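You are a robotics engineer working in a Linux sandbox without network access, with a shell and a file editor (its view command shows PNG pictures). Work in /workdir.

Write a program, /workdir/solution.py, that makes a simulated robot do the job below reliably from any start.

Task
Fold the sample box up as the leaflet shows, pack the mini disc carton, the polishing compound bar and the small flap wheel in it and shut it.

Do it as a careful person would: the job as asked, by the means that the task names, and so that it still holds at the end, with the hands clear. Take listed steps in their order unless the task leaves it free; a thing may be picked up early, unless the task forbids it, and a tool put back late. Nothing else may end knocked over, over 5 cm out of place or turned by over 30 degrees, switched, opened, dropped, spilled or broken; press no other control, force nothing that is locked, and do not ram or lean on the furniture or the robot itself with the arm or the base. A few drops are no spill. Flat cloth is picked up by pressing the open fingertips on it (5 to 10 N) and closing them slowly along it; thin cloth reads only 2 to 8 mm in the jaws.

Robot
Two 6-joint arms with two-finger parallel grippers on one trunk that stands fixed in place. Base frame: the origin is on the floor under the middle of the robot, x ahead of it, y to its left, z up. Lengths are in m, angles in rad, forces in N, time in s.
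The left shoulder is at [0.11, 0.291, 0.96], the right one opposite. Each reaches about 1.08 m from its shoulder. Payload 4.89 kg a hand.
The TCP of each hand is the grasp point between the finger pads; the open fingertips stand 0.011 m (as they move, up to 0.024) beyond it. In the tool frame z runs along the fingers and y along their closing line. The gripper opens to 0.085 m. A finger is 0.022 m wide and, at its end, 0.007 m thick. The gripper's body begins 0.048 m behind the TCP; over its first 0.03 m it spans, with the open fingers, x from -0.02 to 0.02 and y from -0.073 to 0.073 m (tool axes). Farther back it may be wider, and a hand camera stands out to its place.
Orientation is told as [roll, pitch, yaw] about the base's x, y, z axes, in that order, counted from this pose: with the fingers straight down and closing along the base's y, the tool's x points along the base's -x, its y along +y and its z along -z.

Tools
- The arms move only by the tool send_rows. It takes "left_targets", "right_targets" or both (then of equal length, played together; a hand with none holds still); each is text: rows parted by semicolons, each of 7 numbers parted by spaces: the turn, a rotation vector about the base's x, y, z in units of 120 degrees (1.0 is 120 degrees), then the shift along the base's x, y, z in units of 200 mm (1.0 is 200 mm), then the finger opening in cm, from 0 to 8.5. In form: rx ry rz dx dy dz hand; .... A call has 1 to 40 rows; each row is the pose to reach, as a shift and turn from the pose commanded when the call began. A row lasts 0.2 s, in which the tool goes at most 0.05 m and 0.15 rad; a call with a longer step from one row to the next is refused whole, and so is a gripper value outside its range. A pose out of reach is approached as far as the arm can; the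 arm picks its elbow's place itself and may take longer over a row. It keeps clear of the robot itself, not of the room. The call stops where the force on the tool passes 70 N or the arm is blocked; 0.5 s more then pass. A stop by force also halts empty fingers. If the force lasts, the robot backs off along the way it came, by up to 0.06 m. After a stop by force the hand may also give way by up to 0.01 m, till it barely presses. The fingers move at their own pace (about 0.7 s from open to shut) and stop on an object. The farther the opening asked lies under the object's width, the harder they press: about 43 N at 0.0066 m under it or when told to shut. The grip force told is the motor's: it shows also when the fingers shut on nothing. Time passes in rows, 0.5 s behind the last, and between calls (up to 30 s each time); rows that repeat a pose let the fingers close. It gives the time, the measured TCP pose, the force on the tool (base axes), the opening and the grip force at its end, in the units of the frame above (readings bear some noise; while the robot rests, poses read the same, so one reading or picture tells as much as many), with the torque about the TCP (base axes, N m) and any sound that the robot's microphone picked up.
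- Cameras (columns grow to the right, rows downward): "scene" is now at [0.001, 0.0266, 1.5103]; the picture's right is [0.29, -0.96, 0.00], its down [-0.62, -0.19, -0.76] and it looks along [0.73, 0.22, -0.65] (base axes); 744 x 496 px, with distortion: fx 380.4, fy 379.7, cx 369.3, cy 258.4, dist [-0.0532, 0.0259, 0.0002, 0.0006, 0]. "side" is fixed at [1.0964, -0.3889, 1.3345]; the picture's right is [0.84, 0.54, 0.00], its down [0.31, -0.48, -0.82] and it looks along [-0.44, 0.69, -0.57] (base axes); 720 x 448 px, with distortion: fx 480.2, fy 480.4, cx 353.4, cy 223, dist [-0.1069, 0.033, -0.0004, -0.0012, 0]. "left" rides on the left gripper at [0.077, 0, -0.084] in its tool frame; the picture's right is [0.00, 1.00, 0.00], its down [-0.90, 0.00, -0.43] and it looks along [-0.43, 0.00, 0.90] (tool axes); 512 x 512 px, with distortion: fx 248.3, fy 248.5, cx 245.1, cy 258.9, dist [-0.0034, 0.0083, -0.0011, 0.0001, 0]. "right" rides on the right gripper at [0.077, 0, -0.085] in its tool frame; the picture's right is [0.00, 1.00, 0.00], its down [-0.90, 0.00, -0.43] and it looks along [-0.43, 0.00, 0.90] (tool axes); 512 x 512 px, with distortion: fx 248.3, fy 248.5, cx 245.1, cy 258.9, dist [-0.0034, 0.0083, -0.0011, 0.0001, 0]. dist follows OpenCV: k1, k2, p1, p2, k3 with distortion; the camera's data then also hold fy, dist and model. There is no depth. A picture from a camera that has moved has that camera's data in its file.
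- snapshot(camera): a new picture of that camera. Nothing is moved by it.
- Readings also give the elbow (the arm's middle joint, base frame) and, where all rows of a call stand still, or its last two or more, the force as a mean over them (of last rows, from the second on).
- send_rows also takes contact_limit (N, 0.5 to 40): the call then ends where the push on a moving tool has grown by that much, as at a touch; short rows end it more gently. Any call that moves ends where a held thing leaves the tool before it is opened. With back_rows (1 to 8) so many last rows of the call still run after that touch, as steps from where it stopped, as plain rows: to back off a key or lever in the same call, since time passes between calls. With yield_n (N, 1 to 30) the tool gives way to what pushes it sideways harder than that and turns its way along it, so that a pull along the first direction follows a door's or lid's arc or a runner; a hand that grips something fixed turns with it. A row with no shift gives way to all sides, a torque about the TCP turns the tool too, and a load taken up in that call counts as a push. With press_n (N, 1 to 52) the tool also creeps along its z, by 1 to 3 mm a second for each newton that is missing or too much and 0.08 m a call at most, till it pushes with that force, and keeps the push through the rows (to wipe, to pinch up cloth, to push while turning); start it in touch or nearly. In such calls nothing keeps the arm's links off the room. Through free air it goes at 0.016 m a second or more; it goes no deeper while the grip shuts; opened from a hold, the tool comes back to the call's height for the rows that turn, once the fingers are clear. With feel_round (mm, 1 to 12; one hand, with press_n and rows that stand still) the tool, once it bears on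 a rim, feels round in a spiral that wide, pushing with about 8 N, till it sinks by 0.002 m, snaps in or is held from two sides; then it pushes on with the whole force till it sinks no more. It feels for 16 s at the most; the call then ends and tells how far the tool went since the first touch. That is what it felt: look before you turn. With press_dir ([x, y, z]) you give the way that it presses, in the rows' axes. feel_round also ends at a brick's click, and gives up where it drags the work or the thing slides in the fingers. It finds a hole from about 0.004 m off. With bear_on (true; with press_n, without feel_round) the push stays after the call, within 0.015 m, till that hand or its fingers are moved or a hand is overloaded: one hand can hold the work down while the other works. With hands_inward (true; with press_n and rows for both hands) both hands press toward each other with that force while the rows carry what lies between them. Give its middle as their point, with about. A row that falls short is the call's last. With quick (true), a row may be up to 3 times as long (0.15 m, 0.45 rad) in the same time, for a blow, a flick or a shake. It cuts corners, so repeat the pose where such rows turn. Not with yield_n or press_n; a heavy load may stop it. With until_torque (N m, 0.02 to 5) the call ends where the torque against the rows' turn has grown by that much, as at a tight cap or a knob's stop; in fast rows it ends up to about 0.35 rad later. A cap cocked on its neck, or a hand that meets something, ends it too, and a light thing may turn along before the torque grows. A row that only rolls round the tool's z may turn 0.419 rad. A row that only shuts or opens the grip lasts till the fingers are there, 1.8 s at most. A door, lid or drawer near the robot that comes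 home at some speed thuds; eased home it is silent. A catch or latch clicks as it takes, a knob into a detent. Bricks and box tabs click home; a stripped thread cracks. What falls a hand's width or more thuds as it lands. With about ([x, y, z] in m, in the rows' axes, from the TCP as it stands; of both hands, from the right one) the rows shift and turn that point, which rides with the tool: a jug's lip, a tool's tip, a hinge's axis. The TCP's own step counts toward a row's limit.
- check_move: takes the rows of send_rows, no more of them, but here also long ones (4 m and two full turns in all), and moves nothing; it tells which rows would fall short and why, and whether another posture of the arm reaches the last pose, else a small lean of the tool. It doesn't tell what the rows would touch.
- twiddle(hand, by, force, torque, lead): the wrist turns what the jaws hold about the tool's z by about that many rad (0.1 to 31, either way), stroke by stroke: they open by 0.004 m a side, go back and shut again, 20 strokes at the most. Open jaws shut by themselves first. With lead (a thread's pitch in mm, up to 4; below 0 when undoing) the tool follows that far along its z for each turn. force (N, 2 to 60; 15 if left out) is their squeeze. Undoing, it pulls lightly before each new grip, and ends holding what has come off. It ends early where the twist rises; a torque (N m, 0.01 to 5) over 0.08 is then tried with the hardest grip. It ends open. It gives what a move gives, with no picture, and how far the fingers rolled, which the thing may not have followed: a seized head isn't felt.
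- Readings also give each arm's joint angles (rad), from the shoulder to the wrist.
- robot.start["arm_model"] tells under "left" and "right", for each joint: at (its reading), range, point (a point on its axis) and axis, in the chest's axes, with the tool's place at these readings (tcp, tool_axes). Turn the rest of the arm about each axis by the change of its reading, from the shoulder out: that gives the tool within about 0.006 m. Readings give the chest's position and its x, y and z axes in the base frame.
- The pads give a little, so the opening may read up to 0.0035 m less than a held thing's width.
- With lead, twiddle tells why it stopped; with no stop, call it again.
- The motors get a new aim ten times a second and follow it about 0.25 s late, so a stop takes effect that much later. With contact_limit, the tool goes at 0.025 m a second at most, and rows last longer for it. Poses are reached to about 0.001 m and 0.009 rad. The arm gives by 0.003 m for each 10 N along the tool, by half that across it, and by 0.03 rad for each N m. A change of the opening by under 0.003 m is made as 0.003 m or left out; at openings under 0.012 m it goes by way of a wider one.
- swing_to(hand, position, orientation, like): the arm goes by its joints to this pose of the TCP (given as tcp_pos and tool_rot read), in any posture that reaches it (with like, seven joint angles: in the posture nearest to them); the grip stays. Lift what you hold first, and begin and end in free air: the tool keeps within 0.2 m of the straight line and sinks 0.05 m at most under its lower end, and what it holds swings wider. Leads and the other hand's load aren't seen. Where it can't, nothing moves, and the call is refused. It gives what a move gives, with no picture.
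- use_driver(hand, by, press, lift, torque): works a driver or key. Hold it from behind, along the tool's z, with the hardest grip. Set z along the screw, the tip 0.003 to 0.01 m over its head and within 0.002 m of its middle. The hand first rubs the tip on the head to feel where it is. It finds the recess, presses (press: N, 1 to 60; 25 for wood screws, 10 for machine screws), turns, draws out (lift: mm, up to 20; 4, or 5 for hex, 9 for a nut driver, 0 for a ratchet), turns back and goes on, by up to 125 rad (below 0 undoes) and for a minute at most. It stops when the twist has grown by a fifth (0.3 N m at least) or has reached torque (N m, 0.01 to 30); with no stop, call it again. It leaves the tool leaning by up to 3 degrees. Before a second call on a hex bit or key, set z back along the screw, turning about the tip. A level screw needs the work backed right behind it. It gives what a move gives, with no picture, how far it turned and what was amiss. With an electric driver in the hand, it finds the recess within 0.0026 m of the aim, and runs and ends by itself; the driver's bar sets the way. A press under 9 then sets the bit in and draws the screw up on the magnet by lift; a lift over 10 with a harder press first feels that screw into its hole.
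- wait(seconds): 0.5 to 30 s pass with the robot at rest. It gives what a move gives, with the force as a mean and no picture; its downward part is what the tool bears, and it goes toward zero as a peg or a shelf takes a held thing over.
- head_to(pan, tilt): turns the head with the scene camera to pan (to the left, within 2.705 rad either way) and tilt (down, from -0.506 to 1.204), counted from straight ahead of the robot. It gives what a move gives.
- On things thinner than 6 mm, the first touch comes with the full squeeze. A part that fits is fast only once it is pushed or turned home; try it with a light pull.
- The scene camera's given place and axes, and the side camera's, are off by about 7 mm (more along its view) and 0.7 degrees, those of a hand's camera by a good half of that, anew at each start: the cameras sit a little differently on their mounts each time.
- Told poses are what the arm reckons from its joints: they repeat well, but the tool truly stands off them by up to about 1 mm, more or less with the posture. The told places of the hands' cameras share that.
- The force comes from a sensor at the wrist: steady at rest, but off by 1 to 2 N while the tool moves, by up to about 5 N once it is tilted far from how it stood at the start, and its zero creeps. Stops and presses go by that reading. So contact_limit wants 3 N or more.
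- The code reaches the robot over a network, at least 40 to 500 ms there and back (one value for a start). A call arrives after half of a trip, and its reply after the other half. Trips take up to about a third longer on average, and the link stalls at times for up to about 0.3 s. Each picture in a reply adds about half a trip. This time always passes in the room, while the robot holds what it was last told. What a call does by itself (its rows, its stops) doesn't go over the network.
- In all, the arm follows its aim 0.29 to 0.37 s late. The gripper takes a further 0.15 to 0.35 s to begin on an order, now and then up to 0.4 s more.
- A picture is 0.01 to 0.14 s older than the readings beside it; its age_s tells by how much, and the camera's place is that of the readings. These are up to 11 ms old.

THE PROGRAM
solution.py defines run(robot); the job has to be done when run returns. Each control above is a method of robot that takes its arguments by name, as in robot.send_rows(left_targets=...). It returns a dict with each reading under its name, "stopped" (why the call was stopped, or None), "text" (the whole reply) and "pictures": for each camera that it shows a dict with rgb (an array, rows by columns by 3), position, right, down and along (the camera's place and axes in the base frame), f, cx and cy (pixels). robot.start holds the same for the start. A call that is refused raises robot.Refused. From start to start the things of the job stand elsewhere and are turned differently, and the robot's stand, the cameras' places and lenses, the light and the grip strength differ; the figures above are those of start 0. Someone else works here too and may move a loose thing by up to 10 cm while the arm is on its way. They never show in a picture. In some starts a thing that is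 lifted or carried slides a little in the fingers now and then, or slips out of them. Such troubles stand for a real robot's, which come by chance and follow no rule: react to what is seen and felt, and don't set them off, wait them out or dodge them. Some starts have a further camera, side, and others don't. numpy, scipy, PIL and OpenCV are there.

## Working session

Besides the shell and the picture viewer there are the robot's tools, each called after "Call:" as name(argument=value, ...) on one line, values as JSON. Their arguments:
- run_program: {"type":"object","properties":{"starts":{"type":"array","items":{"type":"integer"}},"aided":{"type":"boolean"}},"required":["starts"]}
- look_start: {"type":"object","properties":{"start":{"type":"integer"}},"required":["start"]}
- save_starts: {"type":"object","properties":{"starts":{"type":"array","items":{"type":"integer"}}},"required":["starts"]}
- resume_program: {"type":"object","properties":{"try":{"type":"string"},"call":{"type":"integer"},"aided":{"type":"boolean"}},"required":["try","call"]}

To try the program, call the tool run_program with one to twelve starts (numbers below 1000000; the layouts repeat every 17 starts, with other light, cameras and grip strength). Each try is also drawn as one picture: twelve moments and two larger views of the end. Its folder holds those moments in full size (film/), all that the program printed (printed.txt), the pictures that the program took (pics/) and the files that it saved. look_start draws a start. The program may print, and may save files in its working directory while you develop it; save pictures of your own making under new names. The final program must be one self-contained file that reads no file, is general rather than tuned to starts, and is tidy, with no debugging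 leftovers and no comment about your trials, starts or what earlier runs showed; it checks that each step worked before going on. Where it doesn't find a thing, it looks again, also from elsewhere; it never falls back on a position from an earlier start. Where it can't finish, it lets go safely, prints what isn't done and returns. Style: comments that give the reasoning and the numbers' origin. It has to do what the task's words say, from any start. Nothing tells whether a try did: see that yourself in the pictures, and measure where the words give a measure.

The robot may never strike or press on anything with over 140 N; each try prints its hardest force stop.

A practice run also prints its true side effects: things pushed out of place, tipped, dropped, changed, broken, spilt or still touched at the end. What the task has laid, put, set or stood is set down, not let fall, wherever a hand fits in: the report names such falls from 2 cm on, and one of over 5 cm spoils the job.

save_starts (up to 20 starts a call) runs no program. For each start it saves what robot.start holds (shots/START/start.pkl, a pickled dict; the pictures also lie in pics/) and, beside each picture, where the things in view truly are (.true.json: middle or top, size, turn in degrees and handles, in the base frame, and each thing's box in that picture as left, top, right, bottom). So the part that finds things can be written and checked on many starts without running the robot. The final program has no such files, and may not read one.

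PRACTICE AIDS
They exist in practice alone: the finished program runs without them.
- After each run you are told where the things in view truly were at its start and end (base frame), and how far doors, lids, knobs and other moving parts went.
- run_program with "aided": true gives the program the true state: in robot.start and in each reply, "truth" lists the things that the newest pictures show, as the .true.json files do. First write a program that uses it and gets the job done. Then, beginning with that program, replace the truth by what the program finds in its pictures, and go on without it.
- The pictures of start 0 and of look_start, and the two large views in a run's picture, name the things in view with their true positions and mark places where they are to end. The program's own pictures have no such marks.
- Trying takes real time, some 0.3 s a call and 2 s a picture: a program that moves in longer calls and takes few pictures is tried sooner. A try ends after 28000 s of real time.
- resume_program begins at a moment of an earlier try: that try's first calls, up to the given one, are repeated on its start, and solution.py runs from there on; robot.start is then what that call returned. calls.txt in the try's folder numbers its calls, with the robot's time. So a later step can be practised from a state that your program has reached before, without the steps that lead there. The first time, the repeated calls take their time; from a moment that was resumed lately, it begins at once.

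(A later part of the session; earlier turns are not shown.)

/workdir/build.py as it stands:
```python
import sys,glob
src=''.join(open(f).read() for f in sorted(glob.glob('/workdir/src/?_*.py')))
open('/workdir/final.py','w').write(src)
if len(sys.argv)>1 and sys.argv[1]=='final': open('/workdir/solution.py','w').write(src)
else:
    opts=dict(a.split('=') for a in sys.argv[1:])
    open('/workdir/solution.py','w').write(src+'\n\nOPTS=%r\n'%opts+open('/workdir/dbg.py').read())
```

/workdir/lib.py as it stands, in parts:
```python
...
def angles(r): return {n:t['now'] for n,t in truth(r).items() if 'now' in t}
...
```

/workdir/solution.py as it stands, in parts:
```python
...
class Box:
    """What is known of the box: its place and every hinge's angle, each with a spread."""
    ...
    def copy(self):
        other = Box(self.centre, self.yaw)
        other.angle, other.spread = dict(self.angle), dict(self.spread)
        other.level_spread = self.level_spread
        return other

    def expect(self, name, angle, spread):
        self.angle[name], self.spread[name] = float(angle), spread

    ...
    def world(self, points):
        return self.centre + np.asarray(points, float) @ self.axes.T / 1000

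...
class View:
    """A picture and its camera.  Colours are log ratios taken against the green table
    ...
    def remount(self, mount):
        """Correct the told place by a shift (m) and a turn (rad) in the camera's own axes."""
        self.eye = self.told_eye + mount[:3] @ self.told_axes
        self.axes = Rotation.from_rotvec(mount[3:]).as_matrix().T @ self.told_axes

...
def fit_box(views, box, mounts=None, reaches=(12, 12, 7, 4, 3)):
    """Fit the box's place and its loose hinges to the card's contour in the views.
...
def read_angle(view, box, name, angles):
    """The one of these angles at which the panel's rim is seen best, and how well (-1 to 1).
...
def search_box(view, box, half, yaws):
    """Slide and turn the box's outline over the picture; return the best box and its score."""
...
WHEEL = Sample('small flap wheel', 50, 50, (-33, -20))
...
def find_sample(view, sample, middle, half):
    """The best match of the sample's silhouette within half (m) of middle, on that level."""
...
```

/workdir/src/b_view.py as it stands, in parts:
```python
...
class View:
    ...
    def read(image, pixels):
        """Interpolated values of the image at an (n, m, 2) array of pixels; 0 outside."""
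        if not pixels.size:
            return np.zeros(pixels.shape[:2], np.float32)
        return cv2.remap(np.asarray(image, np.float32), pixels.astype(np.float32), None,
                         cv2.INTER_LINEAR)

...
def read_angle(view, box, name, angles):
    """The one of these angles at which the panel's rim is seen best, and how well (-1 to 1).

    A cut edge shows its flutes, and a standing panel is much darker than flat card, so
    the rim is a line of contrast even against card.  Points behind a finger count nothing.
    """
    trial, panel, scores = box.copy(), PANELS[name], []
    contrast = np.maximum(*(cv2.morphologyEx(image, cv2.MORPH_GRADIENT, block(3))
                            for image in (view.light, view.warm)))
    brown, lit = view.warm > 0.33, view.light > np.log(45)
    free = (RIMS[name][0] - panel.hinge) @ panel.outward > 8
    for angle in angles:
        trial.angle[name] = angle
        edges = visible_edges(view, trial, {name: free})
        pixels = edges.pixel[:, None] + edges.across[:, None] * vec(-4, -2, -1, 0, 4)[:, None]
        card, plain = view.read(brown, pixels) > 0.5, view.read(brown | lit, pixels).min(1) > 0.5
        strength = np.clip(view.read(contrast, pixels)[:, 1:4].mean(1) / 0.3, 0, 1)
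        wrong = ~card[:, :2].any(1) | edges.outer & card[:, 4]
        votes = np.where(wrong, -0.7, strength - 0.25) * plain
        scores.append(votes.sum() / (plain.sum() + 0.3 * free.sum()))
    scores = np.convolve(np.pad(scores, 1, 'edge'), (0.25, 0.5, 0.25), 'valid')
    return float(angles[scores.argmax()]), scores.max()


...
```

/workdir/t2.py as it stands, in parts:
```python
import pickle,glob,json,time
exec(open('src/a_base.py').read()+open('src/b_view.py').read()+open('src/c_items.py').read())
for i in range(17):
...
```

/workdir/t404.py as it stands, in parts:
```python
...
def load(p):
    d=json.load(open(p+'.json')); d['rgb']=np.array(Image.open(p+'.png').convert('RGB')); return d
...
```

```bash
cd /workdir && cat > mstat.py <<'E'
import pickle, numpy as np, collections
res=pickle.load(open('v/margins.pkl','rb'))
by=collections.defaultdict(list)
exp={'near side':90,'far side':90,'far back ear':88,'far front ear':88,'near back ear':88,'near front ear':88,'front wall':52,'lock':90,'near wing':97,'far wing':98,'flap':69}
for D,m,o in res:
    for name,f,A,sc,ag,*_ in o:
        near=abs(A-exp[name])<=12; t=sc[near].max(); ta=A[near][sc[near].argmax()]
        far=abs(A-ta)>15; s=sc[far].max(); sa=A[far][sc[far].argmax()]
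        by[name].append((t-s,t,ta,s,sa,f[5:],ag))
for n,v in by.items():
    v.sort(); T=np.array([x[1] for x in v]); An=np.array([x[2] for x in v])
    print('%s n=%d true score min/p10/med %.2f %.2f %.2f  angle min/med/max %.0f %.0f %.0f agree min %.2f'%(n,len(v),T.min(),np.percentile(T,10),np.median(T),An.min(),np.median(An),An.max(),min(x[6] for x in v)))
    for x in v[:6]: print('    margin %.2f true %.2f@%.0f other %.2f@%.0f %s ag %.2f'%x)
E
python3 mstat.py
```

```text
near side n=60 true score min/p10/med -0.03 0.36 0.41  angle min/med/max 87 90 92 agree min 0.51
    margin -0.11 true -0.03@90 other 0.08@0 084_start603/pics/110_right.png ag 0.51
    margin 0.04 true 0.40@88 other 0.36@72 084_start608/pics/092_right.png ag 0.90
    margin 0.05 true 0.40@88 other 0.34@72 084_start600/pics/094_right.png ag 0.99
    margin 0.06 true 0.41@88 other 0.34@72 080_start400/pics/109_right.png ag 0.97
    margin 0.07 true 0.43@90 other 0.36@72 084_start610/pics/095_right.png ag 0.97
    margin 0.08 true 0.42@90 other 0.34@72 080_start409/pics/095_right.png ag 0.90
far side n=59 true score min/p10/med 0.31 0.35 0.40  angle min/med/max 86 87 90 agree min 0.91
    margin 0.35 true 0.31@87 other -0.05@104 080_start409/pics/122_left.png ag 1.00
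    margin 0.36 true 0.34@87 other -0.02@104 084_start611/pics/136_left.png ag 1.00
    margin 0.36 true 0.34@88 other -0.02@105 083_start469/pics/136_left.png ag 0.96
    margin 0.37 true 0.33@88 other -0.03@106 084_start602/pics/120_left.png ag 0.98
    margin 0.37 true 0.35@87 other -0.02@104 083_start466/pics/120_left.png ag 0.94
    margin 0.37 true 0.33@86 other -0.03@102 080_start405/pics/120_left.png ag 0.99
far back ear n=59 true score min/p10/med 0.24 0.26 0.34  angle min/med/max 86 87 88 agree min 0.93
    margin 0.19 true 0.26@87 other 0.07@46 084_start608/pics/138_left.png ag 0.97
    margin 0.19 true 0.25@87 other 0.07@50 083_start466/pics/139_left.png ag 0.97
    margin 0.19 true 0.24@88 other 0.05@46 080_start405/pics/139_left.png ag 1.00
    margin 0.20 true 0.26@88 other 0.06@48 080_start409/pics/141_left.png ag 1.00
    margin 0.20 true 0.25@88 other 0.05@72 082_start418/pics/168_left.png ag 0.99
    margin 0.20 true 0.25@87 other 0.05@45 084_start602/pics/139_left.png ag 0.98
far front ear n=59 true score min/p10/med 0.22 0.26 0.33  angle min/med/max 86 88 93 agree min 0.89
    margin 0.20 true 0.22@93 other 0.02@76 080_start409/pics/152_left.png ag 0.94
    margin 0.21 true 0.23@92 other 0.02@75 084_start608/pics/149_left.png ag 0.93
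    margin 0.23 true 0.26@90 other 0.03@74 084_start611/pics/165_left.png ag 0.95
    margin 0.24 true 0.26@87 other 0.02@70 083_start449/pics/151_left.png ag 0.94
    margin 0.24 true 0.25@87 other 0.00@104 082_start418/pics/179_left.png ag 0.96
    margin 0.25 true 0.26@90 other 0.01@74 083_start418/pics/165_left.png ag 0.95
near back ear n=65 true score min/p10/med 0.25 0.29 0.35  angle min/med/max 87 88 92 agree min 0.95
    margin -0.03 true 0.26@87 other 0.29@0 084_start606/pics/170_left.png ag 0.98
    margin -0.03 true 0.25@87 other 0.28@0 083_start466/pics/171_left.png ag 0.98
    margin -0.02 true 0.26@87 other 0.29@0 083_start466/pics/182_left.png ag 0.97
    margin -0.01 true 0.27@88 other 0.28@0 083_start466/pics/192_left.png ag 0.98
    margin -0.01 true 0.29@87 other 0.30@-2 084_start606/pics/191_left.png ag 0.96
    margin -0.00 true 0.29@87 other 0.30@0 084_start606/pics/181_left.png ag 0.97
near front ear n=59 true score min/p10/med 0.35 0.37 0.40  angle min/med/max 86 87 88 agree min 0.90
    margin 0.14 true 0.35@87 other 0.22@0 084_start601/pics/193_right.png ag 0.95
    margin 0.15 true 0.39@86 other 0.24@-2 082_start414/pics/188_right.png ag 0.95
    margin 0.16 true 0.39@86 other 0.23@-2 084_start607/pics/191_right.png ag 0.95
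    margin 0.16 true 0.37@86 other 0.21@0 079_start301/pics/191_right.png ag 0.94
    margin 0.16 true 0.38@86 other 0.22@0 083_start459/pics/190_right.png ag 0.90
    margin 0.17 true 0.38@86 other 0.22@0 080_start410/pics/190_right.png ag 0.94
front wall n=59 true score min/p10/med 0.29 0.34 0.38  angle min/med/max 50 52 54 agree min 0.85
    margin 0.13 true 0.29@54 other 0.16@110 079_start316/pics/237_right.png ag 0.98
    margin 0.13 true 0.35@52 other 0.22@108 084_start605/pics/244_right.png ag 0.99
    margin 0.14 true 0.35@54 other 0.21@110 079_start112/pics/247_right.png ag 0.97
    margin 0.14 true 0.37@52 other 0.23@110 084_start600/pics/219_right.png ag 0.88
    margin 0.15 true 0.34@54 other 0.20@106 083_start469/pics/233_right.png ag 0.98
    margin 0.15 true 0.34@52 other 0.20@106 083_start452/pics/235_right.png ag 0.99
lock n=59 true score min/p10/med 0.26 0.30 0.34  angle min/med/max 87 88 88 agree min 0.96
    margin 0.23 true 0.26@88 other 0.02@105 084_start603/pics/266_right.png ag 0.99
    margin 0.25 true 0.26@88 other 0.02@105 084_start601/pics/238_right.png ag 0.98
    margin 0.28 true 0.29@88 other 0.01@105 080_start402/pics/251_right.png ag 0.99
    margin 0.29 true 0.31@88 other 0.02@105 079_start301/pics/237_right.png ag 0.99
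    margin 0.29 true 0.29@88 other -0.00@105 080_start403/pics/234_right.png ag 0.96
    margin 0.29 true 0.30@88 other 0.01@105 079_start111/pics/251_right.png ag 0.99
near wing n=59 true score min/p10/med 0.37 0.47 0.52  angle min/med/max 93 96 99 agree min 0.85
    margin 0.29 true 0.37@96 other 0.08@69 084_start603/pics/296_right.png ag 0.99
    margin 0.32 true 0.39@96 other 0.07@69 080_start403/pics/265_right.png ag 0.97
    margin 0.34 true 0.44@96 other 0.10@69 080_start400/pics/280_right.png ag 0.98
    margin 0.34 true 0.41@96 other 0.07@70 084_start601/pics/269_right.png ag 0.97
    margin 0.35 true 0.45@94 other 0.10@69 082_start404/pics/268_right.png ag 0.98
    margin 0.35 true 0.46@96 other 0.11@69 082_start419/pics/267_right.png ag 0.99
far wing n=59 true score min/p10/med 0.41 0.44 0.51  angle min/med/max 96 98 100 agree min 0.88
    margin 0.09 true 0.43@99 other 0.34@80 082_start418/pics/379_left.png ag 0.94
    margin 0.09 true 0.42@99 other 0.33@80 084_start602/pics/310_left.png ag 0.95
    margin 0.10 true 0.42@99 other 0.31@81 083_start469/pics/325_left.png ag 0.91
    margin 0.11 true 0.44@98 other 0.32@81 083_start418/pics/365_left.png ag 0.91
    margin 0.12 true 0.45@98 other 0.33@80 084_start611/pics/324_left.png ag 0.89
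    margin 0.12 true 0.44@98 other 0.32@81 080_start409/pics/312_left.png ag 0.90
flap n=62 true score min/p10/med -0.16 0.42 0.47  angle min/med/max 64 68 81 agree min 0.72
    margin -0.52 true -0.15@81 other 0.37@4 082_start418/pics/408_left.png ag 0.72
    margin -0.51 true -0.16@81 other 0.35@3 082_start418/pics/393_left.png ag 0.72
    margin 0.13 true -0.03@66 other -0.16@112 082_start418/pics/423_left.png ag 0.72
    margin 0.37 true 0.42@68 other 0.04@104 079_start111/pics/340_left.png ag 0.93
    margin 0.39 true 0.41@66 other 0.02@100 083_start469/pics/340_left.png ag 0.99
    margin 0.39 true 0.41@68 other 0.02@100 084_start611/pics/339_left.png ag 0.99
```

```bash
cd /workdir && cat sub.py | head -20; python3 - <<'E'
import re
p='src/b_view.py'; s=open(p).read()
a="""    return float(angles[scores.argmax()]), scores.max()
"""
b="""    # From some places the panel's foot or the blank's outline matches about as well as the rim.
    # So a peak at the expected angle wins if it has 0.6 of the best one's score.
    best = (scores * (0.6 + 0.4 * np.exp(-((angles - box.angle[name]) / 10) ** 2))).argmax()
    return float(angles[best]), scores[best]
"""
assert s.count(a)==1
open(p,'w').write(s.replace(a,b))
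E
cat > mstat2.py <<'E'
import pickle, numpy as np, collections
res=pickle.load(open('v/margins.pkl','rb'))
by=collections.defaultdict(list)
for D,m,o in res:
    for name,f,A,sc,ag,box,*_ in o:
        e=box['angle']['front wall' if name=='lock' else name]
        w=sc*(0.6+0.4*np.exp(-((A-e)/10)**2)); b=w.argmax(); old=sc.argmax()
        far=abs(A-A[b])>12
        by[name].append((w[b]/max(w[far].max(),1e-3),A[b],sc[b],A[old],f[5:]))
for n,v in by.items():
    v.sort(); print(n,'least ratios',' '.join('%.2f'%x[0] for x in v[:5]))
    for x in v:
        if abs(x[1]-x[3])>1.6 or x[2]<0.2 or x[1]<45: print('     ratio %.2f new %.1f (%.2f) old %.1f %s'%x)
    print('     shifted by 1.5:',sum(0<abs(x[1]-x[3])<1.6 for x in v))
E
python3 mstat2.py; for d in runs/0{79,80,82,83,84}_start*; do n=$(grep -c wait $d/calls.txt); [ $n != 12 ] && echo $d $n; done
```

```text
import glob
def sub(a,b,n=1):
    hit=[f for f in sorted(glob.glob('/workdir/src/?_*.py')) if a in open(f).read()]
    assert len(hit)==1,(hit,a)
    s=open(hit[0]).read(); assert n==0 or s.count(a)==n,(s.count(a),a); open(hit[0],'w').write(s.replace(a,b))
def between(a,z,b):
    "replace from a up to (not including) z"
    hit=[f for f in sorted(glob.glob('/workdir/src/?_*.py')) if a in open(f).read()]
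    assert len(hit)==1,(hit,a)
    s=open(hit[0]).read(); assert s.count(a)==1,a; i=s.index(a); k=s.index(z,i+1) if z else len(s); open(hit[0],'w').write(s[:i]+b+s[k:])
near side least ratios 1.80 1.81 1.85 1.93 2.00
     ratio 49.18 new 0.0 (0.08) old 0.0 084_start603/pics/110_right.png
     shifted by 1.5: 1
far side least ratios 54.65 63.01 85.16 120.84 170.51
     shifted by 1.5: 3
far back ear least ratios 5.06 5.31 5.32 5.52 5.79
     shifted by 1.5: 1
far front ear least ratios 7.22 7.37 7.57 7.84 8.33
     shifted by 1.5: 5
near back ear least ratios 1.50 1.51 1.53 1.58 1.60
     ratio 1.50 new 87.0 (0.26) old 0.0 084_start606/pics/170_left.png
     ratio 1.51 new 87.0 (0.25) old 0.0 083_start466/pics/171_left.png
     ratio 1.53 new 87.0 (0.26) old 0.0 083_start466/pics/182_left.png
     ratio 1.58 new 88.5 (0.27) old 0.0 083_start466/pics/192_left.png
     ratio 1.60 new 87.0 (0.29) old -1.5 084_start606/pics/191_left.png
     ratio 1.65 new 87.0 (0.29) old 0.0 084_start606/pics/181_left.png
     shifted by 1.5: 1
near front ear least ratios 2.67 2.71 2.73 2.79 2.81
     shifted by 1.5: 0
front wall least ratios 2.64 2.64 2.74 2.76 2.76
     shifted by 1.5: 0
lock least ratios 4.93 5.22 6.05 6.11 6.92
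     shifted by 1.5: 0
near wing least ratios 4.42 5.39 5.63 5.85 6.12
     shifted by 1.5: 5
far wing least ratios 2.07 2.09 2.14 2.17 2.17
     shifted by 1.5: 3
flap least ratios -29.84 2.65 2.83 15.52 21.11
     ratio -29.84 new 66.0 (-0.03) old 66.0 082_start418/pics/423_left.png
     ratio 2.65 new 3.0 (0.35) old 3.0 082_start418/pics/393_left.png
     ratio 2.83 new 4.5 (0.37) old 4.5 082_start418/pics/408_left.png
     shifted by 1.5: 1
runs/080_start404 0
runs/082_start418 15
runs/083_start466 15
runs/084_start603 13
runs/084_start606 15
```

```bash
cd /workdir && python3 build.py final && cat > lidm.py <<'E'
import pickle, json, glob, numpy as np, cv2, importlib.util
spec=importlib.util.spec_from_file_location('sol','solution.py'); S=importlib.util.module_from_spec(spec); spec.loader.exec_module(S)
res=pickle.load(open('v/margins.pkl','rb')); R={-1:[],-3:[]}
for D,m,o in res:
    if not o: continue
    *_,bd,mounts,tints=o[-1]
    files=sorted(glob.glob(D+'/pics/*.png'))
    for k in R:
        f=files[k]; cam=f[:-4].split('_')[-1]
        box=S.Box((0,0,0),0); box.__dict__.update(bd); box=box.copy()
        for n,a in (('back wall',88),('lid',93),('flap',85)): box.expect(n,a,3)
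        p=json.load(open(f[:-4]+'.json')); p['rgb']=cv2.imread(f)[...,::-1].copy()
        v=S.View(cam,p,tints.get(cam)); v.remount(mounts[cam])
        b,ag=S.fit_box([v],box)
        if ag<0.7:
            mv=S.search_box(v,box,0.13,box.yaw+np.arange(-32,33,4))[0]
            b,ag=max((b,ag),S.fit_box([v],mv),key=lambda x:x[1])
        if ag>=0.5: box=b
        a,s=S.read_angle(v,box,'lid',np.arange(60,100,1.5))
        w=S.find_sample(v,S.WHEEL,box.world((*S.WHEEL.slot,S.CARD)),0.03).score
        R[k].append((a,s,w,ag,D[5:]))
for k,v in R.items():
    A=np.array([x[:4] for x in v]); print('shut' if k==-1 else 'open',len(v),'angle,score,wheel,agree\n min',A.min(0).round(2),'\n med',np.median(A,0).round(2),'\n max',A.max(0).round(2))
    print(' passes',sum(x[0]>87 and x[2]<0.45 for x in v))
    for x in v:
        if (x[0]>87 and x[2]<0.45)!=(k==-1): print('   ',x)
E
OMP_NUM_THREADS=1 python3 lidm.py
```

```text
shut 59 angle,score,wheel,agree
 min [91.5   0.51  0.    0.82] 
 med [93.    0.57  0.    0.97] 
 max [94.5   0.58  0.    1.01]
 passes 59
open 59 angle,score,wheel,agree
 min [85.5   0.22  0.7   0.63] 
 med [87.    0.27  0.75  0.74] 
 max [91.5   0.33  0.87  0.78]
 passes 0
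```

```bash
cd /workdir && cp solution.py keep/final_085.py && rm -rf keep/src_085 && cp -r src keep/src_085 && awk 'length>100' solution.py | wc -l
```

```text
0
```

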